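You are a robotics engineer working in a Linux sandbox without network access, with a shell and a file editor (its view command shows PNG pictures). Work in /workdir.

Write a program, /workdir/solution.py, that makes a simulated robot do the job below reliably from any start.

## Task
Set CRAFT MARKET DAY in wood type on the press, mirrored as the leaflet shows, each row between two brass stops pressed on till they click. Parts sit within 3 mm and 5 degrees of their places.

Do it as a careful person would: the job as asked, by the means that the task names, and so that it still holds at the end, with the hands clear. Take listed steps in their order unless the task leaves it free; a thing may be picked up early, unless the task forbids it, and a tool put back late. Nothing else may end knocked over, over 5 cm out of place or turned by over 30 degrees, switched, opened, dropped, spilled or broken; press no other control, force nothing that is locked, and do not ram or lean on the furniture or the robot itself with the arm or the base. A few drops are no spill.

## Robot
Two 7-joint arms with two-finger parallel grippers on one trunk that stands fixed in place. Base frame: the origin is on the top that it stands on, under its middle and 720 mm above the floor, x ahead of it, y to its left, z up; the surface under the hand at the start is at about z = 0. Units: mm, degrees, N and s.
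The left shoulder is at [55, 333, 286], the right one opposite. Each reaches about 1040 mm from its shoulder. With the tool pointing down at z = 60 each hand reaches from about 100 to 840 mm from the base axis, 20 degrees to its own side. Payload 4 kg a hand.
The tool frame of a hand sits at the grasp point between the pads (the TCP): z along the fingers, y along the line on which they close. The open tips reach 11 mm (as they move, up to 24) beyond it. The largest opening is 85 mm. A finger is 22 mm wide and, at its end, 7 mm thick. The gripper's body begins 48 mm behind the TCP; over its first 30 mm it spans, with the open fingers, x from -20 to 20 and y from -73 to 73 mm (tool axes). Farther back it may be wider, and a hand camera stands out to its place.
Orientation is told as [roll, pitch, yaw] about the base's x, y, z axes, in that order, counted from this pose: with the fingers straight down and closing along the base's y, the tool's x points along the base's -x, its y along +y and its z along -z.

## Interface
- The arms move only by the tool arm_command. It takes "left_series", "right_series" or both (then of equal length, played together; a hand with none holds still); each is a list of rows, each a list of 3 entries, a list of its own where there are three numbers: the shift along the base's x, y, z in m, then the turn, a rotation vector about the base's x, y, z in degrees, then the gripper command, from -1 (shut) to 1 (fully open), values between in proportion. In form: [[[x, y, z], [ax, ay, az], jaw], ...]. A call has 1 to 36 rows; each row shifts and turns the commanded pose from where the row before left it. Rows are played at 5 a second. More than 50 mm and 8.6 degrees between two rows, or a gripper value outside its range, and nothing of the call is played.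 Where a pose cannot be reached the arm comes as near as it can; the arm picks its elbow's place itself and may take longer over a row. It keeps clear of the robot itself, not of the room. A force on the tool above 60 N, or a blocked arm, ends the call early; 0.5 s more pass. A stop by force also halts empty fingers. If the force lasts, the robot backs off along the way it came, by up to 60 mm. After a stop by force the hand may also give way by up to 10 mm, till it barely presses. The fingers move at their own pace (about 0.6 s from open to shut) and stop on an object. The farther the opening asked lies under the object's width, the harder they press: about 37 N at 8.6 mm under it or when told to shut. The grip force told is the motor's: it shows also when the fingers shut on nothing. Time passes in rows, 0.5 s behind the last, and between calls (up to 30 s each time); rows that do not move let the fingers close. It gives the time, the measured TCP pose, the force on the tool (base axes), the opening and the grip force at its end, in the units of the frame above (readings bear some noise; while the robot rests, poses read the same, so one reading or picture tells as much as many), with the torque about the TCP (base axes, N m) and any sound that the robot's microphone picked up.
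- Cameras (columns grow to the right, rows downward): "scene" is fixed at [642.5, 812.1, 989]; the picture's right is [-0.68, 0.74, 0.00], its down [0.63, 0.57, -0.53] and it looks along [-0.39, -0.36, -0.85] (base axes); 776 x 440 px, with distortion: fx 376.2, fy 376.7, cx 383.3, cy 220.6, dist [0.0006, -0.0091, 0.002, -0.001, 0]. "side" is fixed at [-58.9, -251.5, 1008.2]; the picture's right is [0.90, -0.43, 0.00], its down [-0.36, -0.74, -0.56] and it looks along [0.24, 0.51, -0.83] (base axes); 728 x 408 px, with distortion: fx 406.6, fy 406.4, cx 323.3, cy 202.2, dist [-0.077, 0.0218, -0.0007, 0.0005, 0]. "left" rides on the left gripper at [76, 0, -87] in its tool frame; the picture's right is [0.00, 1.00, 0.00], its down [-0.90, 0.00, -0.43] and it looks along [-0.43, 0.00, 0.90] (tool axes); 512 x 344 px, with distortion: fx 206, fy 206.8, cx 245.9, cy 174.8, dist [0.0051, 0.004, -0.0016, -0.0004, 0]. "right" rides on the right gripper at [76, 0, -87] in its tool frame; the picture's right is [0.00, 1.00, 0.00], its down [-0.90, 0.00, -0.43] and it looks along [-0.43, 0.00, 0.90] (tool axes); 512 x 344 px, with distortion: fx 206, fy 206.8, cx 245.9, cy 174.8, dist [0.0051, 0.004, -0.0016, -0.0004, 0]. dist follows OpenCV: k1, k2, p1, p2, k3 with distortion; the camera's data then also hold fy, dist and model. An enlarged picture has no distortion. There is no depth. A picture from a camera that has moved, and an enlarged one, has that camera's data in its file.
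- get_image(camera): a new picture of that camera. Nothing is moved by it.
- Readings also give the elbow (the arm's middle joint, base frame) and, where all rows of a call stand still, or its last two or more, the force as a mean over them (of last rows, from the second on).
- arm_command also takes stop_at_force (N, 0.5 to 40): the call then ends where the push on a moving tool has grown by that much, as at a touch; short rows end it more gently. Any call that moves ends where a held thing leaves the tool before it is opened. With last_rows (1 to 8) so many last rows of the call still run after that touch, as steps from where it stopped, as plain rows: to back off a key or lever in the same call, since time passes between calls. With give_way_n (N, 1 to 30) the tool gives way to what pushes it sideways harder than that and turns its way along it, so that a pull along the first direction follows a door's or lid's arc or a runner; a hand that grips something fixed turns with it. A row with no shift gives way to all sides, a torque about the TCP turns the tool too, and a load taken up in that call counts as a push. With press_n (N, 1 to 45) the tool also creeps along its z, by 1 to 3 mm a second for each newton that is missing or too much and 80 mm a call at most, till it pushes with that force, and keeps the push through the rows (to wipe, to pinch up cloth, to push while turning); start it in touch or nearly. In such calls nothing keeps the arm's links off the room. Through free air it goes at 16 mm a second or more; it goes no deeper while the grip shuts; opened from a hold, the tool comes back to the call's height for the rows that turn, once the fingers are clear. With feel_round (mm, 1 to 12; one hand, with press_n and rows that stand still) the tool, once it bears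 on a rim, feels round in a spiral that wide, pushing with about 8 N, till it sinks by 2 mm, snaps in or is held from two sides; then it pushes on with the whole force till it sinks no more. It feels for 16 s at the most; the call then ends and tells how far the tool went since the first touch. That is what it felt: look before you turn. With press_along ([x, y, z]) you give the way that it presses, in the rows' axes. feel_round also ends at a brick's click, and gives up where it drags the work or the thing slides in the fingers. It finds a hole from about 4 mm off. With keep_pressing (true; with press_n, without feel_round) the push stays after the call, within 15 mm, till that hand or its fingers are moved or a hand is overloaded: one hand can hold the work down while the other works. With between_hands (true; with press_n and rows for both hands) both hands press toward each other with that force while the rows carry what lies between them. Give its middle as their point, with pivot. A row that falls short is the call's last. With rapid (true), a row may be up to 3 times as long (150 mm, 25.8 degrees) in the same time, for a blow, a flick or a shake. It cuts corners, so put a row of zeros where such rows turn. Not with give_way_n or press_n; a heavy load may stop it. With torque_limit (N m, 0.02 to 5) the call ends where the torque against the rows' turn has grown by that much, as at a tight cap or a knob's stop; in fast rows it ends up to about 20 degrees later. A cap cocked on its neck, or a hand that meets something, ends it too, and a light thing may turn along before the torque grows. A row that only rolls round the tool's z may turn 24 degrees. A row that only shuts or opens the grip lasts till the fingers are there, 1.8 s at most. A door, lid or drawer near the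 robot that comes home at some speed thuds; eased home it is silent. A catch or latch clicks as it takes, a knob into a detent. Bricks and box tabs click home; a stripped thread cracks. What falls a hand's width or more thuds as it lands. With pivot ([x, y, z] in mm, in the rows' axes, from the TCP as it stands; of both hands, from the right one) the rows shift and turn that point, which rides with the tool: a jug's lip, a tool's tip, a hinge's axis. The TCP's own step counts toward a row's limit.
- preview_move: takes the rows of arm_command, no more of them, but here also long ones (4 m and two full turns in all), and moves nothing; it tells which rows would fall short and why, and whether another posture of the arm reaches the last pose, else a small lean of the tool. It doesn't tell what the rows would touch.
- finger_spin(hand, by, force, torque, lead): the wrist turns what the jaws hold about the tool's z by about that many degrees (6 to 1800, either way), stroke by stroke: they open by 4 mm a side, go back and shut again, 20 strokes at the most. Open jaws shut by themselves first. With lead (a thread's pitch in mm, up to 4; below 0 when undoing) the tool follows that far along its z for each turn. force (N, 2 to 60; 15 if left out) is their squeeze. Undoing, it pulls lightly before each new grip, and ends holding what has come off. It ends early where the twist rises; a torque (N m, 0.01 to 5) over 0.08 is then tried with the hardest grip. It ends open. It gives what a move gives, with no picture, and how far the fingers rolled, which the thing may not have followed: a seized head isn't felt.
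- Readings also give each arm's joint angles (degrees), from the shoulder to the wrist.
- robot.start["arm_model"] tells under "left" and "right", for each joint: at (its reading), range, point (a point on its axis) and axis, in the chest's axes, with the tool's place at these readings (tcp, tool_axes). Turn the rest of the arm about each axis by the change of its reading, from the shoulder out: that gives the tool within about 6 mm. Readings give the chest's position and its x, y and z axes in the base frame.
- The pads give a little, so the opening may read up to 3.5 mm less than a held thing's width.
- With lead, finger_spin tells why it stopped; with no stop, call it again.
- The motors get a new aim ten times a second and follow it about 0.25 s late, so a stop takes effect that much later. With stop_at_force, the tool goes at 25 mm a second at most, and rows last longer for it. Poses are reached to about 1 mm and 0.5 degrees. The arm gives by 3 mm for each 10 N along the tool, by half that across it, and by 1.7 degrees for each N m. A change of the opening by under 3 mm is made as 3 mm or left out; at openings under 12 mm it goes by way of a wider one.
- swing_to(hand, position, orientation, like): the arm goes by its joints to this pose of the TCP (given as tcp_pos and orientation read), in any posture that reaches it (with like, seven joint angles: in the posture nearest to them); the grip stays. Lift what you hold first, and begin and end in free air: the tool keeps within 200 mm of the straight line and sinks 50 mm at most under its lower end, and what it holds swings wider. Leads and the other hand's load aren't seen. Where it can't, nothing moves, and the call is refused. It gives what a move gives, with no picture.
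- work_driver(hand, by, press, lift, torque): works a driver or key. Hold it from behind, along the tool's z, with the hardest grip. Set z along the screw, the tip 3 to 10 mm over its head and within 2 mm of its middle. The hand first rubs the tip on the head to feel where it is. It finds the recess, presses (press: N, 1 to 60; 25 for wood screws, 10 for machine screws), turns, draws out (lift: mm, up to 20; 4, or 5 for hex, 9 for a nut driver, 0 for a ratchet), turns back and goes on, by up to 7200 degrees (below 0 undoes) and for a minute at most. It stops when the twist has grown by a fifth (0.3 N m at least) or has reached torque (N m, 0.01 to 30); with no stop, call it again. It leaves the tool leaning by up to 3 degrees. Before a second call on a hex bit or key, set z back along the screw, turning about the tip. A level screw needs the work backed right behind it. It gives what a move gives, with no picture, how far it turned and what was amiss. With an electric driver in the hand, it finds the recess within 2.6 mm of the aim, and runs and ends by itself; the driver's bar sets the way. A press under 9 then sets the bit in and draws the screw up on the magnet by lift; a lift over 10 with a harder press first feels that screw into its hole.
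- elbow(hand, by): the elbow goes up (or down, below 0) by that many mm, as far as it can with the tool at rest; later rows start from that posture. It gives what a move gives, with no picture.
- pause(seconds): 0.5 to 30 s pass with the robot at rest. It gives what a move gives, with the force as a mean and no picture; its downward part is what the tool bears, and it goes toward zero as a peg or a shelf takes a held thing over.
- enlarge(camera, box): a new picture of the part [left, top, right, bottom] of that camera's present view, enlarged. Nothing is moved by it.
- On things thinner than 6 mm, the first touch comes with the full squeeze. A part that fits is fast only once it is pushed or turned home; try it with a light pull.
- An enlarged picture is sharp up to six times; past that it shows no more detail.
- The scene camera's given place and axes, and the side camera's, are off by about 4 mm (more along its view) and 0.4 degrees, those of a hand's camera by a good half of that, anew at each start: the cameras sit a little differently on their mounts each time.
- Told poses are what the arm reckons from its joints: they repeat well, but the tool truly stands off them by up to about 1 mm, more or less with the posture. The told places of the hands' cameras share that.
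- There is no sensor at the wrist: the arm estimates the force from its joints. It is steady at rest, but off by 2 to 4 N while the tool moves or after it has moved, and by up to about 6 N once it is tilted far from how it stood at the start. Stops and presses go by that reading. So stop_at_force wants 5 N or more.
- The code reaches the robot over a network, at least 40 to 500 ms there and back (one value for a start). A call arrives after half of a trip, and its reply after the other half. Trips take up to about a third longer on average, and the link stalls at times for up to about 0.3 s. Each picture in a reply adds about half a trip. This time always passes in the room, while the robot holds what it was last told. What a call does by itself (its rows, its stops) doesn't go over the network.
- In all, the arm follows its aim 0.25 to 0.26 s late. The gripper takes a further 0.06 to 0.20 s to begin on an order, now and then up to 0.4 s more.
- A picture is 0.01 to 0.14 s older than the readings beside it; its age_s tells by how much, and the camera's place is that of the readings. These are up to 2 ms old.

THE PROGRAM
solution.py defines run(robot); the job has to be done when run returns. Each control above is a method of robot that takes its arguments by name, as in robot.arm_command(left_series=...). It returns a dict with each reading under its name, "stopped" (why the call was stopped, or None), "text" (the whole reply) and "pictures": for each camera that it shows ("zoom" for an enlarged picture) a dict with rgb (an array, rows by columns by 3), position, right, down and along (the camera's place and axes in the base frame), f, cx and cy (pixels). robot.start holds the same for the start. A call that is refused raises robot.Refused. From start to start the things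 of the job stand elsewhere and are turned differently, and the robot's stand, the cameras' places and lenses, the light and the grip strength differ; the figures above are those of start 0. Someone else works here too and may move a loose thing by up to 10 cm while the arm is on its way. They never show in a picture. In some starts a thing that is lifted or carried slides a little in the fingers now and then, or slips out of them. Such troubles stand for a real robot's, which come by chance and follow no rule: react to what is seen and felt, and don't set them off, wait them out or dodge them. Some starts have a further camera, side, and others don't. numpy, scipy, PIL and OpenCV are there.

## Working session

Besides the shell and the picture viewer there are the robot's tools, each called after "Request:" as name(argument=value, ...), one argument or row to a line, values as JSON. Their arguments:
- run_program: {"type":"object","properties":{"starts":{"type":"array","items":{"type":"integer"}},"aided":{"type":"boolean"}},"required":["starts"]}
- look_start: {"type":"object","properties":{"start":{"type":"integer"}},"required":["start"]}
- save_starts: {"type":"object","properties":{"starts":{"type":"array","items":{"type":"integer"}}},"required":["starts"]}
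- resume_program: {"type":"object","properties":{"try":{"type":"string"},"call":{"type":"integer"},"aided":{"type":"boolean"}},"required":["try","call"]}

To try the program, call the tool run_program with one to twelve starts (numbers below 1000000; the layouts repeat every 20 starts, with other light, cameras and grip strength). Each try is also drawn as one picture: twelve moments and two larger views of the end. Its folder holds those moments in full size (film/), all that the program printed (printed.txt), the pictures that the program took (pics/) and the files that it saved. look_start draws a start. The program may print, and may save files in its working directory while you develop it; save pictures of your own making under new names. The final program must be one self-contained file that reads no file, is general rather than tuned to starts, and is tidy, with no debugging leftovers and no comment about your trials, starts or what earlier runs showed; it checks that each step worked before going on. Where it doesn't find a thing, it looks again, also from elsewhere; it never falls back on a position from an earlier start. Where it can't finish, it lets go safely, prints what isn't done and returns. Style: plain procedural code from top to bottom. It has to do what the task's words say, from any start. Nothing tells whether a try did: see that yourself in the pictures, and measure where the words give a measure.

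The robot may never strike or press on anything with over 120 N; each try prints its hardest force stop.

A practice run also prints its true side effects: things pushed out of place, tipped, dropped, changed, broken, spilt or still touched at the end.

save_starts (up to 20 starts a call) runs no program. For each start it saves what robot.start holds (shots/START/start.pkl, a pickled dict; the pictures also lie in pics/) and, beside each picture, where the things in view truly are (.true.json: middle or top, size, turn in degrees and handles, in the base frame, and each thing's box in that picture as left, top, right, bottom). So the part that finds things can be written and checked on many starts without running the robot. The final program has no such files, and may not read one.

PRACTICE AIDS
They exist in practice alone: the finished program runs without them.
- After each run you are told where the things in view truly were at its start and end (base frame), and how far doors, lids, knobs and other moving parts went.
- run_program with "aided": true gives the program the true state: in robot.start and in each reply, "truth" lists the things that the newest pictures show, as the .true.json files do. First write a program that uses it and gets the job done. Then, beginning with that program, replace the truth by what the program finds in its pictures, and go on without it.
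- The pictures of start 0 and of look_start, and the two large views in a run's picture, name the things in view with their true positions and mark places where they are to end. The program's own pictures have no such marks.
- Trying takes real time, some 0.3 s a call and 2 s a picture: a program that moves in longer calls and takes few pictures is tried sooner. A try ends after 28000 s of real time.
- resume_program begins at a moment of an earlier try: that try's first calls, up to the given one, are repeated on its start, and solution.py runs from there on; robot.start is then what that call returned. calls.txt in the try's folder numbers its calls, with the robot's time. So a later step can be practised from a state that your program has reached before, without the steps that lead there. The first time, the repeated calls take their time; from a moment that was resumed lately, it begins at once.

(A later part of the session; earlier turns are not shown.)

```bash
cd /workdir && cat src/s4_plan.py src/s5_move.py
```

```text
# ---------------------------------------------------------------- keeping clear

ROOMY = 10.0


def solid(pose, xs, ys, zs, radius=0.0):
    """A box whose upright edges are padded by a radius."""
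    spans = np.array([xs, ys, zs], float)
    return Record(into=inv(pose @ shift(*spans.mean(1))), half=(spans[:, 1] - spans[:, 0]) / 2, radius=radius)


def rod(a, b, radius, beyond=0.0):
    along = np.subtract(b, a)
    axis = np.cross((0, 0, 1), along)
    angle = math.degrees(math.atan2(norm(axis), along[2]))
    pose = shift(*a) @ turn(*(axis * angle / (norm(axis) + 1e-9)))
    return solid(pose, (0, 0), (0, 0), (-beyond, norm(along) + beyond), radius)


def part_solid(part):
    if part.kind == STOP:
        return solid(part.pose, (0, 0), (0, 0), (0, STOP_HEIGHT), 10)
    half = WIDTH[part.kind] / 2
    return solid(part.pose, (-half, half), (-LENGTH / 2, LENGTH / 2), (0, TYPE_HEIGHT))


def walls(job):
    return [solid(job.press, (-2000, 2000), (480, 900), (0, 2000)),
            solid(job.press, (-2000, -950), (-2000, 500), (0, 2000))]


def tall_fixtures(job):
    """The roller with its frame, the leaflet, the wall with its shelf, and the robot's fixed parts."""
    press, base = job.press, np.eye(4)
    things = [rod(*apply(press, [(-150, 172, 66), (150, 172, 66)]), 24),
              solid(press, (-167, 167), (163, 181), (66, 144)),
              solid(press, (-800, 800), (305, 500), (772, 1100)),
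              solid(press, (380, 1000), (300, 500), (0, 75)),
              solid(base, (0, 0), (0, 0), (0, 47), 53),
              solid(base, (0, 0), (0, 0), (0, 100), 38),
              solid(base, (-83, 70), (-21, 21), (92, 109), 6),
              solid(base, (-83, -83), (0, 0), (92, 120), 35),
              rod((0, 0, 107), (-225, 0, 900), 27)] + walls(job)
    for side in (-1, 1):
        things.append(solid(press @ shift(159 * side), (-11, 11), (140, 205), (0, 99)))
        things.append(solid(press @ shift(540 * side), (-15, 15), (420, 500), (650, 780)))
    for x, y, _ in job.shoulder.values():
        things += [solid(base, (x, x), (y, y), (0, 345), 56), solid(base, (x - 66, x), (y - 32, y + 32), (0, 150))]
    if job.leaflet is None:
        return things + [solid(press, (-800, -100), (100, 500), (0, 275))]
    return things + [solid(job.leaflet @ turn(x=-LEAFLET_LEAN), (-225, 225), (-8, 20), (-10, 310)),
                     solid(job.leaflet, (-225, 225), (65, 200), (0, 150))]


def fixtures(job):
    """The bench, then the press's bed with its rails, feet, bars and pins, then the tall fixtures."""
    press = job.press
    things = [solid(np.eye(4), (-3000, 3000), (-3000, 3000), (-500, 0)), solid(press, (-172, 172), (-118, 215), (0, BED))]
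    for side in (-1, 1):
        things.append(solid(press @ shift(160 * side), (-11, 11), (-118, 215), (0, 31)))
        things += [solid(press @ shift(181 * side, y), (-12, 12), (-13, 13), (0, 14)) for y in (-98, 170)]
    things += [solid(press, (-148, 148), (y - 4, y + 4), (0, BAR_TOP)) for _, y in ROWS]
    things += [solid(press, (x, x), (y, y), (0, PIN_TOP), 3) for x, y in PINS]
    return things + tall_fixtures(job)


def arm_solids(job, hand, tool):
    arm = posture(job, hand, tool[None])
    joints = [job.shoulder[hand], arm.elbow[0], arm.wrist[0], tool[:3, 3]]
    return [rod(a, b, radius, 45) for a, b, radius in zip(joints, joints[1:], (70, 70, 95))]


def obstacles(job, hand, without=None, parked=False):
    """All that this hand has to keep clear of; the other arm is where it stands now, or parked."""
    other = other_hand(hand)
    tool = job.home[other] if parked else tool_now(job, other)
    parts = [part for part in job.loose + job.placed if part is not without]
    return fixtures(job) + arm_solids(job, other, tool) + [part_solid(part) for part in parts]


def distance(thing, points):
    x, y, z = np.moveaxis(abs(apply(thing.into, points)) - thing.half, -1, 0)
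    flat = np.hypot(np.maximum(x, 0), np.maximum(y, 0)) + np.minimum(np.maximum(x, y), 0) - thing.radius
    return np.hypot(np.maximum(flat, 0), np.maximum(z, 0)) + np.minimum(np.maximum(flat, z), 0)


def posture(job, hand, tools):
    """How the arm stands for each tool pose with its elbow up, and how far that is from its limits."""
    shoulder = job.shoulder[hand]
    wrist = tools[:, :3, 3] - HAND_LENGTH * tools[:, :3, 2]
    x, y, z = (wrist - shoulder).T
    span, bearing = np.sqrt(x * x + y * y + z * z), np.arctan2(y, x)
    rise = np.arctan2(z, np.hypot(x, y)) + np.arccos(
        np.clip((UPPER_ARM ** 2 + span ** 2 - FOREARM ** 2) / (2 * UPPER_ARM * span), -1, 1))
    elbow = shoulder + UPPER_ARM * np.c_[np.cos(rise) * np.cos(bearing), np.cos(rise) * np.sin(bearing), np.sin(rise)]
    forearm = (wrist - elbow) / norm(wrist - elbow, axis=1, keepdims=True)
    across = np.c_[np.sin(bearing), -np.cos(bearing), 0 * bearing]
    m = np.stack([np.cross(across, forearm), across, forearm], axis=1) @ tools[:, :3, :3]
    twist = np.degrees(np.arctan2(m[:, 1, 0] - m[:, 0, 1], m[:, 0, 0] + m[:, 1, 1]))
    bend = np.degrees(np.arccos(np.clip(m[:, 2, 2], -1, 1)))
    roll = np.degrees(np.arctan2(-m[:, 1, 2], -m[:, 0, 2]))
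    # A hand that comes into line with the forearm lets the wrist flip over.
    droop = np.degrees(np.arctan2(-m[:, 0, 2], m[:, 2, 2]))
    stretch = np.min([span - SHORTEST, LONGEST - span, 4 * (114 - bend), 4 * (droop - 11),
                      4 * (86 - np.degrees(rise)), 4 * (168 - abs(np.degrees(bearing)))], axis=0)
    return Record(wrist=wrist, elbow=elbow, bearing=np.degrees(bearing), twist=twist, stretch=stretch,
                  winding=np.minimum(178 - abs(twist), 205 - abs(twist - roll)))


def clearance(job, hand, tools, shape, things):
    """For each tool pose the least gap between the hand or its arm and the things, up to ROOMY."""
    gap = np.full(len(tools), ROOMY)
    for group in shape:
        middle = (group[:, :3].min(0) + group[:, :3].max(0)) / 2
        size = (norm(group[:, :3] - middle, axis=1) + group[:, 3]).max()
        middles = tools[:, :3, :3] @ middle + tools[:, :3, 3]
        for thing in things:
            near = np.flatnonzero((distance(thing, middles) - size < gap) & (gap > -6))
            if len(near):
                points = group[:, :3] @ tools[near, :3, :3].transpose(0, 2, 1) + tools[near, None, :3, 3]
                gap[near] = np.minimum(gap[near], (distance(thing, points) - group[:, 3]).min(1))
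    arm = posture(job, hand, tools)
    links = np.concatenate([np.linspace(arm.wrist, arm.elbow, 6), np.linspace(arm.elbow, job.shoulder[hand], 7)[1:4]])
    for thing in things:
        if thing.half[2] > 35:
            gap = np.minimum(gap, distance(thing, links).min(0) - 52)
    # The true elbow swings sideways as the hand turns.
    return np.min([gap] + [distance(wall, arm.elbow) - 158 for wall in walls(job)], axis=0)


def strain(job, hand, stages, shape, things):
    """How awkward each tool pose is over the stages of a move; infinite where it won't do."""
    cost = np.zeros(len(stages[0]))
    for tools in stages:
        arm = posture(job, hand, tools)
        here = 2 * np.maximum(1 - arm.stretch / 45, 0) ** 2 + 2 * np.maximum(1 - arm.winding / 45, 0) ** 2
        cost = np.maximum(cost, np.where((arm.stretch > 4) & (arm.winding > 2), here, np.inf))
    gap = np.full(len(cost), ROOMY)
    for tools in stages:
        left = np.flatnonzero(np.isfinite(cost) & (gap > 1))
        gap[left] = np.minimum(gap[left], clearance(job, hand, tools[left], shape, things))
    return np.where(gap > 1, cost + 4 * np.maximum(1 - gap / 5, 0) ** 2, np.inf)


# ---------------------------------------------------------------- ways for a hand

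EFFORT = np.array([1, 1, 1.5, 1.5, 1.5, 1.5])


def tools_from(coords):
    """Tool poses from rows of x, y, z, yaw, tilt and roll."""
    coords = np.reshape(coords, (-1, 6))
    tools = np.tile(np.eye(4), (len(coords), 1, 1))
    tools[:, :3, :3] = Rotation.from_euler("ZYX", coords[:, 3:], degrees=True).as_matrix()
    tools[:, :3, 3] = coords[:, :3]
    return tools @ DOWN


def coords_of(tool):
    return np.r_[tool[:3, 3], Rotation.from_matrix((tool @ DOWN)[:3, :3]).as_euler("ZYX", degrees=True)]


def headings(tools):
    return np.degrees(np.arctan2(-tools[..., 0, 1], tools[..., 1, 1]))


def coords_along(waypoints, length, angle):
    """Coordinates along a way, in steps of at most this length and angle."""
    coords = [waypoints[:1]]
    for a, b in zip(waypoints, waypoints[1:]):
        turning = math.hypot(abs(b[3] - a[3]) + abs(b[5] - a[5]), b[4] - a[4])
        count = math.ceil(max(norm(b[:3] - a[:3]) / length, turning / angle, 1e-6))
        coords.append(np.linspace(a, b, count + 1)[1:])
    return np.vstack(coords)


def steps_along(waypoints, length, angle):
    return tools_from(coords_along(waypoints, length, angle))


def detours(a, b, climb):
    """The straight way between two rows of coordinates and ways over random waypoints, the shortest first."""
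    chance, ways = np.random.default_rng(1), [np.array([a, b])]
    for count in (1, 2) * 240:
        vias = a + (b - a) * np.sort(chance.uniform(0, 1, (count, 3)), axis=0)[:, [0, 0, 0, 1, 2, 2]]
        vias[:, 4:] *= np.clip(chance.uniform(-0.3, 1.7), 0, 1)
        vias += chance.uniform(0.1, 1) * chance.normal(size=(count, 6)) * (150, 150, 0, 35, 15 * (climb > 50), 0)
        vias[:, 2] += climb * chance.uniform(0, 1) ** 2
        ways.append(np.vstack([a, vias, b]))
    return sorted(ways, key=lambda way: norm(np.diff(way, axis=0) * EFFORT, axis=1).sum())


def lattice(job, hand, top, shape, things):
    """The coordinates of upright tool poses all round the arm's base that are free and no higher than top."""
    radii, heights = (230, 245, 260, 295, 340, 400, 470, 540), [z for z in (95, 120, 160, 220, 290) if z <= top]
    bearing, radius, z, twist = np.array(list(itertools.product(range(-160, 161, 10), radii, heights, range(-165, 166, 22)))).T
    x, y = job.shoulder[hand][:2, None] + radius * np.array([np.cos(np.radians(bearing)), np.sin(np.radians(bearing))])
    nodes = np.c_[x, y, z, bearing + 180 - twist, 0 * z, 0 * z]
    nodes = nodes[posture(job, hand, tools_from(nodes)).stretch > 14]
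    return nodes[clearance(job, hand, tools_from(nodes), shape, things) >= ROOMY]


def lattice_ways(nodes, is_clear):
    """Yields clear ways from the first node to the second over the others."""
    tree = cKDTree(nodes * EFFORT)
    links = tree.sparse_distance_matrix(tree, 95, output_type="coo_matrix").tolil()
    for end in (0, 1):
        lengths, near = tree.query(tree.data[end], min(150, len(nodes)))
        links[end, near] = links[near, end] = lengths ** 2 / 60
    links, passable = links.tocsr(), functools.cache(lambda i, j: is_clear(nodes[[i, j]]))
    for _ in range(120):
        lengths, onward = dijkstra(links, indices=1, return_predecessors=True)
        if np.isinf(lengths[0]):
            return
        path = [0]
        while path[-1] != 1:
            path.append(onward[path[-1]])
        blocked = [link for link in zip(path, path[1:]) if not passable(*link)]
        for i, j in blocked or zip(path, path[1:]):
            links[j, i] = np.inf
        if not blocked:
            kept = [0]
            while kept[-1] != 1:
                kept.append(next(j for j in path[::-1] if passable(kept[-1], j)))
            yield nodes[kept]


def routes(job, hand, start, goal, shape, things, climb, twist_now):
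    """Yields clear ways from one tool pose to another as waypoints, the simple ones first."""
    ends = np.array([start, goal])
    a, b, arm = coords_of(start), coords_of(goal), posture(job, hand, ends)
    twist = twist_now + wrap(arm.twist[0] - twist_now)
    # Yaws are counted so that they tell how far the wrist is wound.
    for coords, yaw in zip((a, b), arm.bearing + 180 - (twist, arm.twist[1])):
        coords[3] = yaw + wrap(coords[3] - yaw)
    end_gaps = clearance(job, hand, ends, shape, things) - 0.5

    def is_clear(way):
        coords = coords_along(way, 14, 4)
        tools = tools_from(coords)
        along = posture(job, hand, tools)
        twists = along.bearing + 180 - coords[:, 3]
        twists += wrap(along.twist - twists)
        if along.stretch.min() < min(arm.stretch.min() - 1, 12) or abs(twists).max() > max(178, abs(twist) + 2):
            return False
        if along.winding.min() < min(arm.winding.min() - 8, 0) and abs(twist) < 170:
            return False
        needed = np.minimum(np.min(end_gaps + norm((coords[:, None] - (a, b)) * EFFORT, axis=2) / 12, axis=1), 8)
        return all((clearance(job, hand, tools[part], shape, things) >= needed[part]).all()
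                   for part in (slice(len(tools) // 2 % 5, None, 5), slice(None)))

    yield from itertools.islice(filter(is_clear, detours(a, b, climb)), 0, 24, 6)
    nodes = lattice(job, hand, max(a[2], b[2], 90) + 35 + climb, shape, things)
    yield from itertools.islice(lattice_ways(np.vstack([a, b, nodes]), is_clear), 3)


def home_of(job, hand):
    """A place where the arm waits, high up and away from the press."""
    x, y, _ = job.shoulder[hand]
    bearings = np.arange(-140, 141, 10)
    tools = tools_from([(x + radius * math.cos(math.radians(b)), y + radius * math.sin(math.radians(b)), z, b + 180, 0, 0)
                        for radius, z in ((330, 170), (360, 230), (430, 310)) for b in bearings])
    wide = [group + (0, 0, 0, 25) for group in hand_shape(85)]
    cost = strain(job, hand, [tools], wide, fixtures(job))
    outward = np.sign(y) * (tools[:, 1, 3] - y)
    from_press = norm(tools[:, :2, 3] - job.press[:2, 3], axis=1)
    return tools[np.argmin(100 * cost - np.minimum(outward, 160) - np.minimum(from_press, 380) - 0.3 * tools[:, 0, 3])]


def sight_gap(job, target, eyes):
    """How narrowly the lines of sight from these eyes to a place miss the tall fixtures."""
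    rays = np.linspace(target, eyes, 32)[4:]
    return np.min([distance(thing, rays) for thing in tall_fixtures(job)], axis=(0, 1))


def viewpoints(job, hand, target, distance_off, best_slant):
    """Tool poses from which the hand's camera sees the target ahead of the fingers, and their strain."""
    tools = tools_from([(0, 0, 0, yaw, tilt, 0) for yaw in range(0, 360, 15) for tilt in (0, 10, 20, 30, 40, 50)])
    sight = CAMERA @ turn(x=10) @ shift(z=distance_off)
    tools[:, :3, 3] = target - (tools @ sight)[:, :3, 3]
    slant = np.degrees(np.arccos(np.clip(-(tools @ sight)[:, 2, 2], -1, 1)))
    wide = [group + (0, 0, 0, 15) for group in hand_shape(85)]
    things = obstacles(job, hand, parked=True)
    gaps = sight_gap(job, target, (tools @ CAMERA)[:, :3, 3])
    poorness = ((slant - best_slant) / 30) ** 2 + np.where(gaps > 0, 3 * np.maximum(1 - gaps / 30, 0), np.inf)
    return tools, strain(job, hand, [tools], wide, things) + poorness


def other_hand(hand):
    return HANDS[1 - HANDS.index(hand)]


def tool_now(job, hand):
    turned = np.eye(4)
    turned[:3, :3] = Rotation.from_euler("xyz", job.now[hand + "_orientation"], degrees=True).as_matrix()
    return shift(*job.now[hand + "_tcp_pos"]) @ turned @ DOWN


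# ---------------------------------------------------------------- moving and looking

def rows_through(job, hand, tools):
    jaw = float(np.clip(job.opening[hand] / 42.5 - 1, -1, 1))
    return [[((b[:3, 3] - a[:3, 3]) / 1000).tolist(), six_of(b @ inv(a))[3:].tolist(), jaw]
            for a, b in zip(tools, tools[1:])]


def can_follow(job, hand, waypoints):
    """Asks the robot whether its arm gets through these waypoints."""
    reply = job.robot.preview_move(**{hand + "_series": rows_through(job, hand, steps_along(waypoints, 400, 60))})
    return "fall short" not in reply["text"]


def play(job, hand, rows, **options):
    """Plays rows till they end or something stops them; tells whether they ran to their end."""
    for first in range(0, len(rows), 36):
        job.now = job.robot.arm_command(**{hand + "_series": rows[first:first + 36]}, **options)
        job.clicks += "snap" in job.now["text"]
        if job.now["stopped"]:
            if "left the tool" in job.now["text"]:
                # The opening tells whether the hand is empty only once the fingers have come to rest.
                job.now = job.robot.pause(seconds=1)
            return False
    return True


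def straight_to(job, hand, goal):
    a, b = coords_of(tool_now(job, hand)), coords_of(goal)
    b[3] = a[3] + wrap(b[3] - a[3])
    return np.array([a, b])


def move(job, hand, goal, step=30.0, **options):
    """A straight move to a tool pose nearby."""
    return play(job, hand, rows_through(job, hand, steps_along(straight_to(job, hand, goal), step, 8)), **options)


def set_opening(job, hand, opening):
    job.opening[hand] = opening
    play(job, hand, rows_through(job, hand, [np.eye(4)] * 2))


def opening_now(job, hand):
    return float(job.now[hand + "_gripper_width"])


def twist_now(job, hand):
    angles = job.now[hand + "_joint angles"]
    return (angles[4] + angles[6]) * job.twist_sign[hand]


def is_flipped(job, hand):
    """Whether the upper arm or the wrist has turned over, which leaves them too little room to move."""
    angles = job.now[hand + "_joint angles"]
    return max(abs(angles[2]), abs(angles[4])) > 115


def raise_elbow(job, hand, allowed):
    """The elbow wanders off as the hand turns, while the ways are planned with it upright."""
    upright = posture(job, hand, tool_now(job, hand)[None])
    sunk = upright.elbow[0, 2] - job.now[hand + "_elbow"][2]
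    # A wrist that is wound to near its limit needs the elbow a little to the side.
    rise = sunk + 30 if upright.winding[0] > 25 else sunk - 25
    if norm(upright.elbow[0] - job.now[hand + "_elbow"]) > allowed and rise > 15:
        job.now = job.robot.elbow(hand=hand, by=float(min(rise, 400)))


def follow(job, hand, way):
    """Goes along a way, in short stages where the elbow has little room; False if it does not arrive."""
    tools = steps_along(way, 25 if job.held else 45, 8)
    room = min(distance(thing, posture(job, hand, tools).elbow).min() for thing in walls(job)) - 55
    stage = 4 if room < 150 or is_flipped(job, hand) else 8 if room < 250 else 10
    for first in range(0, len(tools) - 1, stage):
        if not play(job, hand, rows_through(job, hand, tools[first:first + stage + 1])):
            return False
        if norm(six_of(inv(tools[:first + stage + 1][-1]) @ tool_now(job, hand))) > 8:
            return False
        raise_elbow(job, hand, min(room / 3, 110))
    return True


def travel(job, hand, goal, shape=None, things=None, climb=250.0):
    """Takes the hand to a tool pose by a clear way; False if there is none."""
    shape = shape or hand_shape(round(max(opening_now(job, hand), job.opening[hand])))
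    things = things or obstacles(job, hand)
    for way in routes(job, hand, tool_now(job, hand), goal, shape, things, climb, twist_now(job, hand)):
        if can_follow(job, hand, way):
            return follow(job, hand, way)
    return False


def look(job, hand, target=None, zoom=1.0):
    """A picture from a hand's camera, enlarged round the target, with the fingers marked as in the way."""
    lens = job.lens[hand]
    size = np.array(lens.rgb.shape[1::-1], float)
    lens.pose = tool_now(job, hand) @ CAMERA
    middle = size / 2 if target is None else project(lens, target)
    middle = np.clip(middle, size / zoom / 2, size - size / zoom / 2)
    box = np.round(np.r_[middle - size / zoom / 2, middle + size / zoom / 2]).astype(int)
    shot = job.robot.enlarge(camera=hand, box=box.tolist())["pictures"]["zoom"]
    pic = picture_from(shot, job.mount[hand], job.balance[hand])
    pic.tool = pic.told @ inv(CAMERA)
    # Moves are commanded in the arm's own reckoning, which differs a little from the camera's.
    pic.to_arm = tool_now(job, hand) @ inv(pic.tool)
    return cover(pic, [apply(pic.tool, block) for block in gripper_blocks(opening_now(job, hand))])
```

```bash
cd /workdir && cat src/s6_prep.py src/s7_track.py
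```

```text
# ---------------------------------------------------------------- getting to know the scene

def new_job(robot):
    start = robot.start
    job = Record(robot=robot, now=start, press=None, leaflet=None, held=None, clicks=0, upset=False, steps=[],
                 loose=[], placed=[], views=[], hints=[], scans=[], shunned=[], last_seen={},
                 lens={}, mount={}, balance={}, opening={}, shoulder={}, twist_sign={}, base_sign={}, home={})
    chest = np.eye(4)
    chest[:3] = np.c_[np.transpose(start["chest axes"]), start["chest position"]]
    for hand in HANDS:
        model = start["arm_model"][hand]
        job.shoulder[hand] = apply(chest, (*model["point"][0][:2], model["point"][1][2]))
        job.twist_sign[hand] = np.sign(np.dot(model["axis"][6], model["tool_axes"][2]))
        job.base_sign[hand] = np.sign(model["axis"][0][2])
        job.lens[hand] = picture_from(start["pictures"][hand])
        job.mount[hand], job.balance[hand], job.opening[hand] = np.eye(4), np.ones(3), 85.0
    for name, shot in start["pictures"].items():
        pic = picture_from(shot)
        if name in HANDS:
            pic = cover(pic, [apply(tool_now(job, name), block) for block in gripper_blocks(85)], 4)
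        job.views.append(pic)
    return job


def swing(job, hand, tool):
    """Goes to an upright tool pose by the joints, which unwinds the arm; False if the robot refuses."""
    arm = posture(job, hand, tool[None])
    like = [arm.bearing[0] * job.base_sign[hand], 0, 0, 105, 0, 75, arm.twist[0] * job.twist_sign[hand]]
    try:
        job.now = job.robot.swing_to(hand=hand, position=tool[:3, 3].tolist(), like=[float(angle) for angle in like],
                                     orientation=[0.0, 0.0, float(headings(tool))])
    except job.robot.Refused:
        return False
    return True


def park(job, hand):
    """Takes an empty hand to its waiting place, by the joints if its posture allows no other way."""
    home = job.home[hand]
    arrived = norm(six_of(inv(home) @ tool_now(job, hand))) < 6 or (not is_flipped(job, hand) and travel(job, hand, home))
    if arrived and not is_flipped(job, hand):
        return
    here, tucked = tool_now(job, hand), home.copy()
    tucked[:3, 3] = *(0.65 * home[:2, 3] + 0.35 * job.shoulder[hand][:2]), 200
    for start in [shift(z=max(height - here[2, 3], 0)) @ here for height in (300, 380, 230)] + [tucked]:
        if travel(job, hand, start) and swing(job, hand, home):
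            return
    # An arm that is stuck is unwound where it is, to the nearest pose with plenty of room.
    here, wide = tool_now(job, hand), [group + (0, 0, 0, 40) for group in hand_shape(85)]
    tools = tools_from(lattice(job, hand, 290, wide, obstacles(job, hand)))
    costs = norm(tools[:, :3, 3] - here[:3, 3], axis=1) - tools[:, 2, 3] + abs(posture(job, hand, tools).twist)
    for tool in tools[np.argsort(costs)[:30:3]] if here[2, 3] > 100 else ():
        if swing(job, hand, tool) and (travel(job, hand, home) or swing(job, hand, home)):
            return
    raise Trouble(f"the {hand} hand finds no way to its waiting place")


def reach(job, hand, goal):
    """Takes an empty hand to a tool pose, with the other arm out of the way."""
    park(job, other_hand(hand))
    if not is_flipped(job, hand) and travel(job, hand, goal):
        return True
    park(job, hand)
    return travel(job, hand, goal)


def view(job, hand, target, distance_off, zoom, unlike, slant=0):
    """A picture of a place from above, taken with another yaw than those named; None if out of reach."""
    tools, cost = viewpoints(job, hand, target, distance_off, slant)
    yaws = np.array([coords_of(tool)[3] for tool in tools])
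    cost += 0.2 * abs(wrap(yaws - coords_of(tool_now(job, hand))[3])) / 90
    for yaw in unlike:
        cost += 4 * np.maximum(1 - abs(wrap(yaws - yaw)) / 75, 0)
    for index in np.argsort(cost)[:9:3]:
        if np.isfinite(cost[index]) and reach(job, hand, tools[index]):
            return look(job, hand, target, zoom)
    return None


def solve_mounts(job, sightings):
    """The press's pose and the cameras' true places on the hands, from sightings of the press."""
    def unpack(values):
        mounts = {hand: nudge(values[3 + 6 * k:9 + 6 * k]) for k, hand in enumerate(HANDS)}
        return job.press @ shift(*values[:2]) @ turn(z=values[2]), mounts

    def misfit(values):
        press, mounts = unpack(values)
        errors = [six_of(inv(press) @ told @ mounts[hand] @ seen) / (0.5, 0.5, 0.5, 0.3, 0.3, 0.1)
                  for hand, told, seen in sightings]
        return np.concatenate(errors + [values[3:] / np.tile((1.5, 1.5, 3, 0.3, 0.3, 0.3), 2)])

    job.press, job.mount = unpack(least_squares(misfit, np.zeros(15), loss="soft_l1").x)


def calibrate(job):
    """Each hand looks at the press from three sides."""
    pics, sightings = [], []
    for hand in HANDS:
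        yaws = []
        for _ in range(5):
            pic = view(job, hand, apply(job.press, (0, 0, BAR_TOP)), 250, 1.5, yaws)
            if pic is None:
                break
            yaws.append(coords_of(pic.tool)[3])
            pose, share = fit([pic], job.press, press_edges(), (10, 10, 4, 0.3, 0.3, 3),
                              [(0, 20, 2), (1, 20, 2), (2, 6, 3), (5, 4, 1)])
            if share > 0.5:
                pics.append((hand, pic))
                sightings.append((hand, pic.told, inv(pic.pose) @ pose))
                solve_mounts(job, sightings)
            if sum(h == hand for h, _ in pics) == 3:
                break
    if not pics:
        raise Trouble("the press is not where it seemed to be")
    for k, (hand, pic) in enumerate(pics):
        pic.pose = pic.told @ job.mount[hand]
        pose, _ = fit([pic], job.press, press_edges(), (2, 2, 2, 0.2, 0.2, 0.5))
        sightings[k] = (hand, pic.told, inv(pic.pose) @ pose)
        rgb, seen = plan_view(pic, pose @ shift(z=BED), np.arange(-130, 131, 5), np.array([-50, -36, -22, 22, 36, 50]))
        grey = np.median(rgb[seen], axis=0)
        job.balance[hand] = job.balance[hand] * (grey.mean() / grey) ** (1 / sum(h == hand for h, _ in pics))
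    solve_mounts(job, sightings)


# ---------------------------------------------------------------- keeping track of the parts

SURVEY = ((330, 110), (330, -120), (90, -170), (-340, -120), (-340, 70))
OUTSKIRTS = ((0, 0), (-480, 20), (500, 0), (250, -230), (-250, -230))
UNDER_ROLLER = ((75, 158), (-75, 158), (75, 192), (-75, 192))
NEEDED = [STOP] * 6 + [kind for word, _ in ROWS for kind in word]


def leaflet_block(job, rim=0):
    return apply(job.leaflet @ turn(x=-LEAFLET_LEAN), corners((-220 - rim, 220 + rim), (-rim / 2, 5), (0, 305 + rim)))


def off_the_bench(job):
    """Blocks that hide the bench."""
    blocks = [apply(job.press, corners((-172, 172), (-118, 215), (0, 28))), leaflet_block(job),
              apply(job.press, np.vstack([corners((-169, 169), (140, 205), (0, 99)), corners((-167, 167), (172,), (144,))]))]
    return blocks + [apply(part.pose, hull_of(part.kind)) for part in job.placed + job.loose if lowest(part.kind, part.pose) > 12]


def known_blocks(job):
    """Blocks round all that is known and may look like wood or brass."""
    def post(x, y, radius, top):
        return np.vstack([ring(radius, 0, 12), ring(radius, top, 12)]) + (x, y, 0)

    blocks = [apply(job.press @ shift(z=BED), post(x, y, 5, PIN_TOP + 2 - BED)) for x, y in PINS]
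    blocks += [apply(job.press, corners((-167, 167), (160, 184), (120, 146))),
               apply(job.press, corners((-41, 41), (-112, -103), (BED,)))]
    blocks += [post(x, y, 50, 200) for x, y, _ in job.shoulder.values()]
    return blocks + [leaflet_block(job, 20)] + [apply(part.pose, hull_of(part.kind)) for part in job.placed + job.loose]


def centre_of(part):
    return (part.pose @ middle_of(part.kind))[:3, 3]


def coincide(a, b):
    return norm(centre_of(a) - centre_of(b)) < 16


def is_stray(part):
    """Whether a loose part lies in any other way than face up on the bench."""
    return lean_of(part.pose) > 7 or lowest(part.kind, part.pose) > 5


def forget(job, part):
    job.loose = [other for other in job.loose if not coincide(other, part)]


def lose(job, part):
    forget(job, part)
    job.last_seen[part.kind] = centre_of(part)


def is_gone(pic, part):
    """Whether the picture shows bare bench where the part should be."""
    pixels = project(pic, apply(part.pose, 0.6 * body_of(part.kind) + (0, 0, 4)))[None]
    seen = sample(pic.free, pixels, cv2.BORDER_CONSTANT) > 0
    return np.mean(seen & (greenness(sample(pic.rgb, pixels)) > 0)) > 0.4


def in_sight(job, pic, spot):
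    seen = sample(pic.free, project(pic, spot + ring(20, 0, 8))[None], cv2.BORDER_CONSTANT)
    return seen.all() and norm(spot - pic.pose[:3, 3]) < 400 and sight_gap(job, spot, pic.pose[:3, 3]) > 20


def take_in(job, pic):
    """Brings the lists of loose parts and of odd spots up to date with a picture; gives the parts that it shows."""
    parts = find_parts(pic, job.press, off_the_bench(job))
    for part in parts:
        part.range = norm(apply(inv(pic.pose), part.pose[:3, 3])) / part.share ** 2
        earlier = [old for old in job.loose if old.kind == part.kind and coincide(old, part)]
        if part.kind == STOP:
            part.pose = right_way_round([pic], turned_like(part.pose, earlier[0].pose) if earlier else part.pose)
        if not any(old.range < part.range and norm(centre_of(old) - centre_of(part)) < 5 for old in earlier):
            forget(job, part)
            job.loose.append(part)
    for old in list(job.loose):
        if not any(coincide(old, part) for part in parts) and is_gone(pic, old):
            lose(job, old)
    unseen = [spot for spot in job.hints if not in_sight(job, pic, spot)]
    job.hints = [spot for spot in odd_spots(pic, job.press, known_blocks(job), off_the_bench(job)) + unseen
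                 if all(distance(part_solid(part), spot) > 6 for part in job.loose)]
    return parts


def missing(job):
    kinds = list(NEEDED)
    for part in job.placed + job.loose:
        if part.kind in kinds:
            kinds.remove(part.kind)
    return kinds


def best_view(job, target, distance_off, zoom, unlike, slant):
    """A picture of a place from the hand that gets there more easily; None if neither does."""
    costs = {hand: viewpoints(job, hand, target, distance_off, slant)[1].min()
             + norm(target - job.shoulder[hand]) / 400 for hand in HANDS}
    for hand in sorted(HANDS, key=costs.get):
        pic = view(job, hand, target, distance_off, zoom, unlike, slant)
        if pic is not None:
            return pic
    return None


def scan(job, target, distance_off, zoom=1.3, slant=0):
    """Looks at a place from a side from which it has not been scanned lately."""
    unlike = [yaw for place, yaw in job.scans if norm(place - target) < 90][-3:]
    pic = best_view(job, target, distance_off, zoom, unlike, slant)
    if pic is not None:
        job.scans.append((target, headings(pic.tool)))
        job.views.append(pic)
        take_in(job, pic)
    return pic


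def examine(job, spot):
    """Looks closely from three sides at something that may be a missing part."""
    kinds, pics = missing(job), []
    for slant in (0, 35, 35):
        pics.append(scan(job, spot, 190, 2.2, slant))
        if not slant:
            spot = min((hint for hint in job.hints if norm(hint - spot) < 45), key=lambda hint: norm(hint - spot), default=None)
        if spot is None or missing(job) != kinds:
            return
    roller = np.vstack([apply(job.press @ shift(x, 172, 66) @ turn(y=90), ring(23, 0, 16)) for x in (-150, 150)])
    pics = [cover(pic, [roller]) for pic in pics if pic is not None]
    part = match_anyhow(pics, known_blocks(job), fixtures(job), kinds, spot) if len(pics) > 1 else None
    if part and not any(coincide(part, other) for other in job.loose + job.placed):
        job.loose.append(part)
        job.hints = [hint for hint in job.hints if distance(part_solid(part), hint) > 20]


def search(job, kind, tries):
    """Looks for a missing part where it was last seen, at odd spots from there outward, and all over the bench."""
    near = np.r_[job.last_seen.get(kind, job.press[:3, 3])[:2], 20]
    places = [(apply(job.press, (x, y, 20)), 0) for x, y in SURVEY + OUTSKIRTS]
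    places += [(apply(job.press, (x, y, 25)), 50) for x, y in UNDER_ROLLER if kind in job.last_seen]
    places, visited = itertools.cycle([(near, 0)] * 2 + sorted(places, key=lambda place: norm(place[0] - near))), []
    for attempt in range(tries):
        if kind not in missing(job):
            return
        costs = [norm(hint - near) + 300 * sum(norm(hint - place) < 40 for place in visited) for hint in job.hints]
        if attempt % 3 == 0 or min(costs, default=np.inf) > 150 + 25 * attempt:
            place, slant = next(places)
            scan(job, place, 280, slant=slant)
        else:
            visited.append(job.hints[np.argmin(costs)])
            examine(job, visited[-1])


def survey(job):
    for x, y in SURVEY:
        scan(job, apply(job.press, (x, y, 20)), 320)


def search_all(job, tries):
    for kind in sorted(set(missing(job))):
        search(job, kind, tries)


def see_again(job, pic, part):
    """Measures a loose part anew in a picture from close by; None if it is not there."""
    if sight_gap(job, centre_of(part), pic.pose[:3, 3]) < 10:
        return part
    found = [other for other in take_in(job, pic) if coincide(other, part)]
    if not found:
        pose, share = fit_level([pic], part.kind, part.pose, 6, 5)
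        pose = right_way_round([pic], pose) if part.kind == STOP else pose
        found = [Record(kind=part.kind, pose=pose)] if share > 0.5 else []
    if not found or found[0].kind != part.kind:
        return None
    forget(job, part)
    job.loose.append(Record(kind=part.kind, pose=found[0].pose, range=0.0))
    return job.loose[-1]


def look_at_end(job, part):
    """Finds out at which end a lying stop has its hole."""
    across = math.degrees(math.atan2(part.pose[0, 2], -part.pose[1, 2]))
    pic = best_view(job, centre_of(part), 190, 2.2, [across, across + 180], 45)
    if pic is not None and see_again(job, pic, part) is None:
        doubt(job, part)


def doubt(job, part):
    """Takes a part that is not as it seemed off the list and looks for it anew."""
    lose(job, part)
    search(job, part.kind, 12)
    return False
```

```bash
cd /workdir && cat src/s8_grip.py
```

```text
# ---------------------------------------------------------------- choosing a grip

CARRY_HEIGHT, JAW_ROOM = 61.0, 7.5
# The fingers close along one of a part's axes.
LENGTHWISE, CROSSWISE, FLATWISE = range(3)
JAW_LINES = (turn(), turn(z=90), turn(x=90))


def span_of(kind, jaws=LENGTHWISE):
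    return ((WIDTH[kind], WIDTH[kind], STOP_HEIGHT) if kind == STOP else (LENGTH, WIDTH[kind], TYPE_HEIGHT))[jaws]


@functools.lru_cache(maxsize=None)
def grips_for(kind, jaws):
    """Ways to hold a part: tool poses in its frame, and how poorly each one holds."""
    pad = corners(np.linspace(-11, 11, 12), (0,), tip_of(span_of(kind, jaws)) - np.linspace(0, 30, 16))
    if kind == STOP:
        top, yaws, asides, floors = STOP_HEIGHT, (0,), (0, -4, 4), (3, 6)
    else:
        room = span_of(kind, CROSSWISE - jaws) / 2 - 7
        top, yaws, floors = SHOULDER, (0, 180), (4, 9)
        asides = [aside for aside in (0, -6, 6, -12, 12) if abs(aside) <= room]
    tools, costs = [], []
    for yaw, tilt, aside, floor in itertools.product(yaws, (-20, -10, 0, 10, 20, 30, 40, 45, 50), asides, floors):
        tool = turn(y=tilt) @ DOWN
        points = apply(tool, pad)
        up = floor - points[:, 2].min()
        tools.append(JAW_LINES[jaws] @ turn(z=yaw) @ shift(aside - points[points[:, 2] + up <= top, 0].mean(), 0, up) @ tool)
        costs.append(0.6 * ((tilt - 3) / 30) ** 2 + 0.6 * (aside / 8) ** 2 + 0.9 * (floor > floors[0]))
    return np.array(tools), np.array(costs)


def lookalikes(kind, pose):
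    """All the poses that a part in this pose may as well be said to have."""
    return np.array([pose @ turn(z=yaw) for yaw in (range(0, 360, 15) if kind == STOP else (0,))])


def raised(kind, pose):
    """A part's pose at the height at which it is carried."""
    return shift(z=max(CARRY_HEIGHT - lowest(kind, pose), 30)) @ pose


def lifted(kind, pose, tools, slanted):
    """Where tool poses at a part get to when it is raised, straight up or back along the fingers."""
    ends = tools.copy()
    ends[..., :3, 3] += (raised(kind, pose) - pose)[2, 3] * (tools[..., :3, 2] / tools[..., 2:3, 2] if slanted else np.eye(3)[2])
    return ends


def grip_strain(job, hand, kind, pose, tools, span, without, slanted=False):
    """For each tool pose at a part: the strain of having the open hand there and on its way up."""
    ends, things = lifted(kind, pose, tools, slanted), obstacles(job, hand, without, parked=True)
    cost = strain(job, hand, [tools, (tools + ends) / 2, ends], hand_shape(round(span + JAW_ROOM)), things)
    if slanted:
        left = np.flatnonzero(np.isfinite(cost))
        swept = np.linspace(0, (ends - tools)[left, None, :3, 3], 6)[1:] + apply(pose, hull_of(kind))
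        cost[left[np.min([distance(thing, swept) for thing in things], axis=(0, 1, 3), initial=0) < -1]] = np.inf
    if without is not None:
        cost += 2 * (sight_gap(job, tools[:, :3, 3], (ends @ CAMERA)[:, :3, 3]) < 15)
    for shunned_hand, tool in job.shunned:
        if shunned_hand == hand:
            unlike = norm(tools[:, :3, 3] - tool[:3, 3], axis=1) / 15 + norm(tools[:, :3, :3] - tool[:3, :3], axis=(1, 2)) * 4
            cost += 6 * np.exp(-unlike)
    return cost


def holds(job, hand, kind, pose, part=None, jaws=LENGTHWISE):
    """For each grip: the best of the poses that a part lying here may be said to have, and the cost."""
    (grips, poorness), span, poses = grips_for(kind, jaws), span_of(kind, jaws), lookalikes(kind, pose)
    costs = grip_strain(job, hand, kind, pose, (poses[:, None] @ grips).reshape(-1, 4, 4), span, part).reshape(len(poses), -1)
    return [Record(hand=hand, kind=kind, part=part, span=span, grip=grip, pose=poses[costs[:, k].argmin()], rest=np.eye(4),
                   slanted=False, strain=costs[:, k].min(), cost=costs[:, k].min() + poorness[k] + jaws / 2)
            for k, grip in enumerate(grips)]


def any_holds(job, part):
    """The best holds of a part that lies face up, for either hand and either line of the fingers."""
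    return [hold for hand in HANDS for jaws in range(1 if part.kind == STOP else 2)
            for hold in cheapest(holds(job, hand, part.kind, part.pose, part, jaws), 2)]


def middle_grip(kind, jaws, turned, depth):
    """A tool pose in a part's frame, turned about its middle, with the fingertips this far beyond the middle."""
    return middle_of(kind) @ turned @ DOWN @ shift(z=depth - tip_of(span_of(kind, jaws)))


def turning_holds(job, hand, part, jaws, slanted):
    """Holds of a stray part, each with a side on which the hand can lay it down."""
    kind, span = part.kind, span_of(part.kind, jaws)
    depths = (4, 2, 0, -2) if kind == STOP else (7, 4, 1, -2, -6)
    choices = list(itertools.product((0,) if kind == STOP else (0, 180), range(0, 360, 5), range(len(depths))))
    grips = np.array([middle_grip(kind, jaws, JAW_LINES[jaws] @ turn(z=yaw) @ turn(y=angle), depths[k])
                      for yaw, angle, k in choices])
    poses = lookalikes(kind, part.pose)
    tools = poses[:, None] @ grips
    costs = 3 * (1 + tools[..., 2, 2]) + 6 * tools[..., 2, 1] ** 2 + [0.4 * k for _, _, k in choices]
    fair = (tools[..., 2, 2] < -0.55) & (abs(tools[..., 2, 1]) < 0.65)
    costs[fair] += grip_strain(job, hand, kind, part.pose, tools[fair], span, part, slanted)
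    costs[~fair] = np.inf
    found = []
    for side in SIDES:
        rest = shift(z=3) @ resting(kind, turn(*side))
        ends = rest @ grips
        tips = ends[:, 2, 3] + tip_of(span) * ends[:, 2, 2] - 11 * abs(ends[:, 2, 0])
        clear = (ends[:, 2, 2] < -0.55) & (tips > 2)
        total = np.where(clear, costs.min(0) + 3 * (1 + ends[:, 2, 2]) + abs(side[0]) / 9 + abs(side[1]) / 10, np.inf)
        found += [Record(hand=hand, kind=kind, part=part, span=span, grip=grips[k], side=side, rest=rest, cost=total[k],
                         slanted=slanted, pose=poses[costs[:, k].argmin()]) for k in np.argsort(total)[:9:3]]
    return found


def righting_holds(pick):
    """The holds with which the part, once it has been laid on a side, can be turned on toward face up."""
    kind, jaws, angle = pick.kind, CROSSWISE if pick.side[0] else LENGTHWISE, norm(pick.side)
    grips = [middle_grip(kind, jaws, turn(*np.multiply(pick.side, tilt / angle - 1)) @ JAW_LINES[jaws] @ turn(z=yaw), 2)
             for yaw in (0, 180) for tilt in (37, 53) if angle]
    return [Record(hand=hand, kind=kind, part=pick.part, span=span_of(kind, jaws), grip=grip, rest=pick.rest, cost=0)
            for hand in HANDS for grip in grips]


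def plan_of(hold, end, cost, final):
    return Record(hand=hold.hand, kind=hold.kind, part=hold.part, span=hold.span, grip=hold.grip, rest=hold.rest,
                  slanted=hold.slanted, start=hold.pose, end=end, cost=cost, final=final, in_hand=inv(hold.grip))


def cheapest(options, count):
    return sorted((option for option in options if np.isfinite(option.cost)), key=lambda option: option.cost)[:count]


def best_of(options):
    return min(cheapest(options, 1), default=None)


def free_spots(job):
    """Level poses where the bench has been seen bare and nothing lies."""
    spots = apply(job.press, corners(np.arange(-520, 521, 40), np.arange(-280, 201, 40), (0,)))
    discs = spots[:, None] + np.vstack([ring(45, 0, 16), ring(22, 0, 8)])
    bare = np.any([((greenness(sample(pic.rgb, project(pic, discs))) > 0)
                    & (sample(pic.free, project(pic, discs), cv2.BORDER_CONSTANT) > 0)).all(1) for pic in job.views], axis=0)
    things = fixtures(job)[1:] + [part_solid(part) for part in job.loose]
    things += [solid(shift(x, y), (0, 0), (0, 0), (0, 30), 20) for x, y, _ in job.hints]
    room = np.min([distance(thing, spots + (0, 0, 12)) for thing in things], axis=0)
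    if not np.any(bare & (room > 52)):
        raise Trouble("there is no room on the bench")
    return [shift(*spot) @ turn(z=yaw_of(job.press)) for spot in spots[bare & (room > 52)]]


def strain_on_bench(job, hold, spots):
    """The part's poses at each spot and each of twelve yaws, and the strain of the hold there."""
    poses = np.array([spot @ turn(z=yaw) @ hold.rest for spot in spots for yaw in range(0, 360, 30)])
    return poses, grip_strain(job, hold.hand, hold.kind, poses[0], poses @ hold.grip, hold.span, hold.part)


def relay_plans(job, picks, puts=()):
    """Plans that lay a part down on the bench, where it can then be gripped with one of the holds in puts."""
    spots = free_spots(job)
    onward = np.min([strain_on_bench(job, put, spots)[1] + put.cost for put in puts], axis=0) if puts else 0
    if puts and puts[0].kind == STOP and lean_of(puts[0].rest) < 45:
        onward = np.repeat(onward.reshape(-1, 12).min(1), 12)
    plans = []
    for pick in picks:
        poses, costs = strain_on_bench(job, pick, spots)
        heading = headings(pick.pose @ pick.grip)
        costs += onward + pick.cost + 1.5
        costs += [apart(pose, pick.pose) / 500 + apart(pose, job.press) / 800 + abs(wrap(yaw - heading)) / 400
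                  for pose, yaw in zip(poses, headings(poses @ pick.grip))]
        plans.append(plan_of(pick, poses[costs.argmin()], costs.min(), False))
    return plans


def rescue_plan(job, part):
    """The best way to bring a stray part onto the bench or to turn it toward face up; None if there is none."""
    plans, lines = [], (LENGTHWISE, FLATWISE) if part.kind == STOP else (LENGTHWISE, CROSSWISE, FLATWISE)
    for slanted in (False, True):
        options = [hold for hand in HANDS for jaws in lines for hold in turning_holds(job, hand, part, jaws, slanted)]
        for side in SIDES:
            picks = cheapest([hold for hold in options if hold.side == side], 4)
            if picks and all(picks[0].cost < plan.cost for plan in plans):
                plans += relay_plans(job, picks, righting_holds(picks[0]))
        if best_of(plans):
            return best_of(plans)
    return None


def clearing_plan(job, stray):
    """A way to take a loose part away from beside a stray one that the fingers can't get at; None if there is none."""
    near = [part for part in job.loose if not is_stray(part) and apart(part.pose, stray.pose) < 85]
    near.sort(key=lambda part: apart(part.pose, stray.pose))
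    return next(filter(None, (best_of(relay_plans(job, any_holds(job, part))) for part in near)), None)


def fingertip(tilt):
    """The pose of the shut hand whose lowest edge lies at the origin."""
    return turn(y=tilt) @ DOWN @ shift(11 * np.sign(tilt), 0, -tip_of(0))


def drags(job, hand, part):
    """Ways to put a fingertip on a part and draw it to where there is more room."""
    things, (points, normals, _) = obstacles(job, hand, part, parked=True), skin_of(part.kind)
    skin = apply(part.pose, points) + (0, 0, 2)
    tops = skin[normals @ part.pose[2, :3] > 0.8 * norm(normals, axis=1)]
    choices = list(itertools.product(tops[::len(tops) // 25 + 1], range(0, 360, 15), (-25, 0, 25, 40, 55)))
    tools = np.array([shift(*top) @ turn(z=yaw) @ fingertip(tilt) for top, yaw, tilt in choices])
    costs = strain(job, hand, [tools, shift(z=6) @ tools], hand_shape(0), things)
    costs += [(tilt / 40) ** 2 + norm(top - tops.mean(0)) / 12 for top, _, tilt in choices]
    tools, costs = tools[np.isfinite(costs)], costs[np.isfinite(costs)]

    def gaps(points):
        return np.min([distance(thing, points) for thing in things], axis=0)

    found, halo = [], centre_of(part) + np.vstack([ring(35, 25, 12), ring(55, 55, 12)])
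    for way in np.vstack([ring(15, 0, 12), ring(35, 0, 12)]) if len(tools) else ():
        gain = np.minimum(gaps(halo + way), 20).mean() - np.minimum(gaps(halo), 20).mean()
        if gain > 0 and gaps(np.linspace(skin, skin + way, 6)).min() > min(gaps(skin).min(), 0) - 0.5:
            ends = shift(*way) @ tools
            total = costs + strain(job, hand, [ends, shift(z=15) @ ends], hand_shape(0), things) - gain
            found.append(Record(hand=hand, tool=tools[total.argmin()], way=way, cost=total.min()))
    return found


def choose_plan(job, kind, goal):
    """The best way to bring a loose part of this kind to its goal, or nearer to it; None if there is none."""
    parts = [part for part in job.loose if part.kind == kind and not is_stray(part)]
    plans, puts = [], []
    for hand in HANDS:
        ends = holds(job, hand, kind, goal)
        puts += cheapest(ends, 3)
        for part in parts:
            plans += [plan_of(start, end.pose, start.cost + end.strain + apart(part.pose, goal) / 2000, True)
                      for start, end in zip(holds(job, hand, kind, part.pose, part), ends)]
    if puts and all(plan.cost > best_of(puts).cost + 2.5 for plan in plans):
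        plans += relay_plans(job, cheapest([hold for part in parts for hold in any_holds(job, part)], 8), puts)
    return best_of(plans)
```

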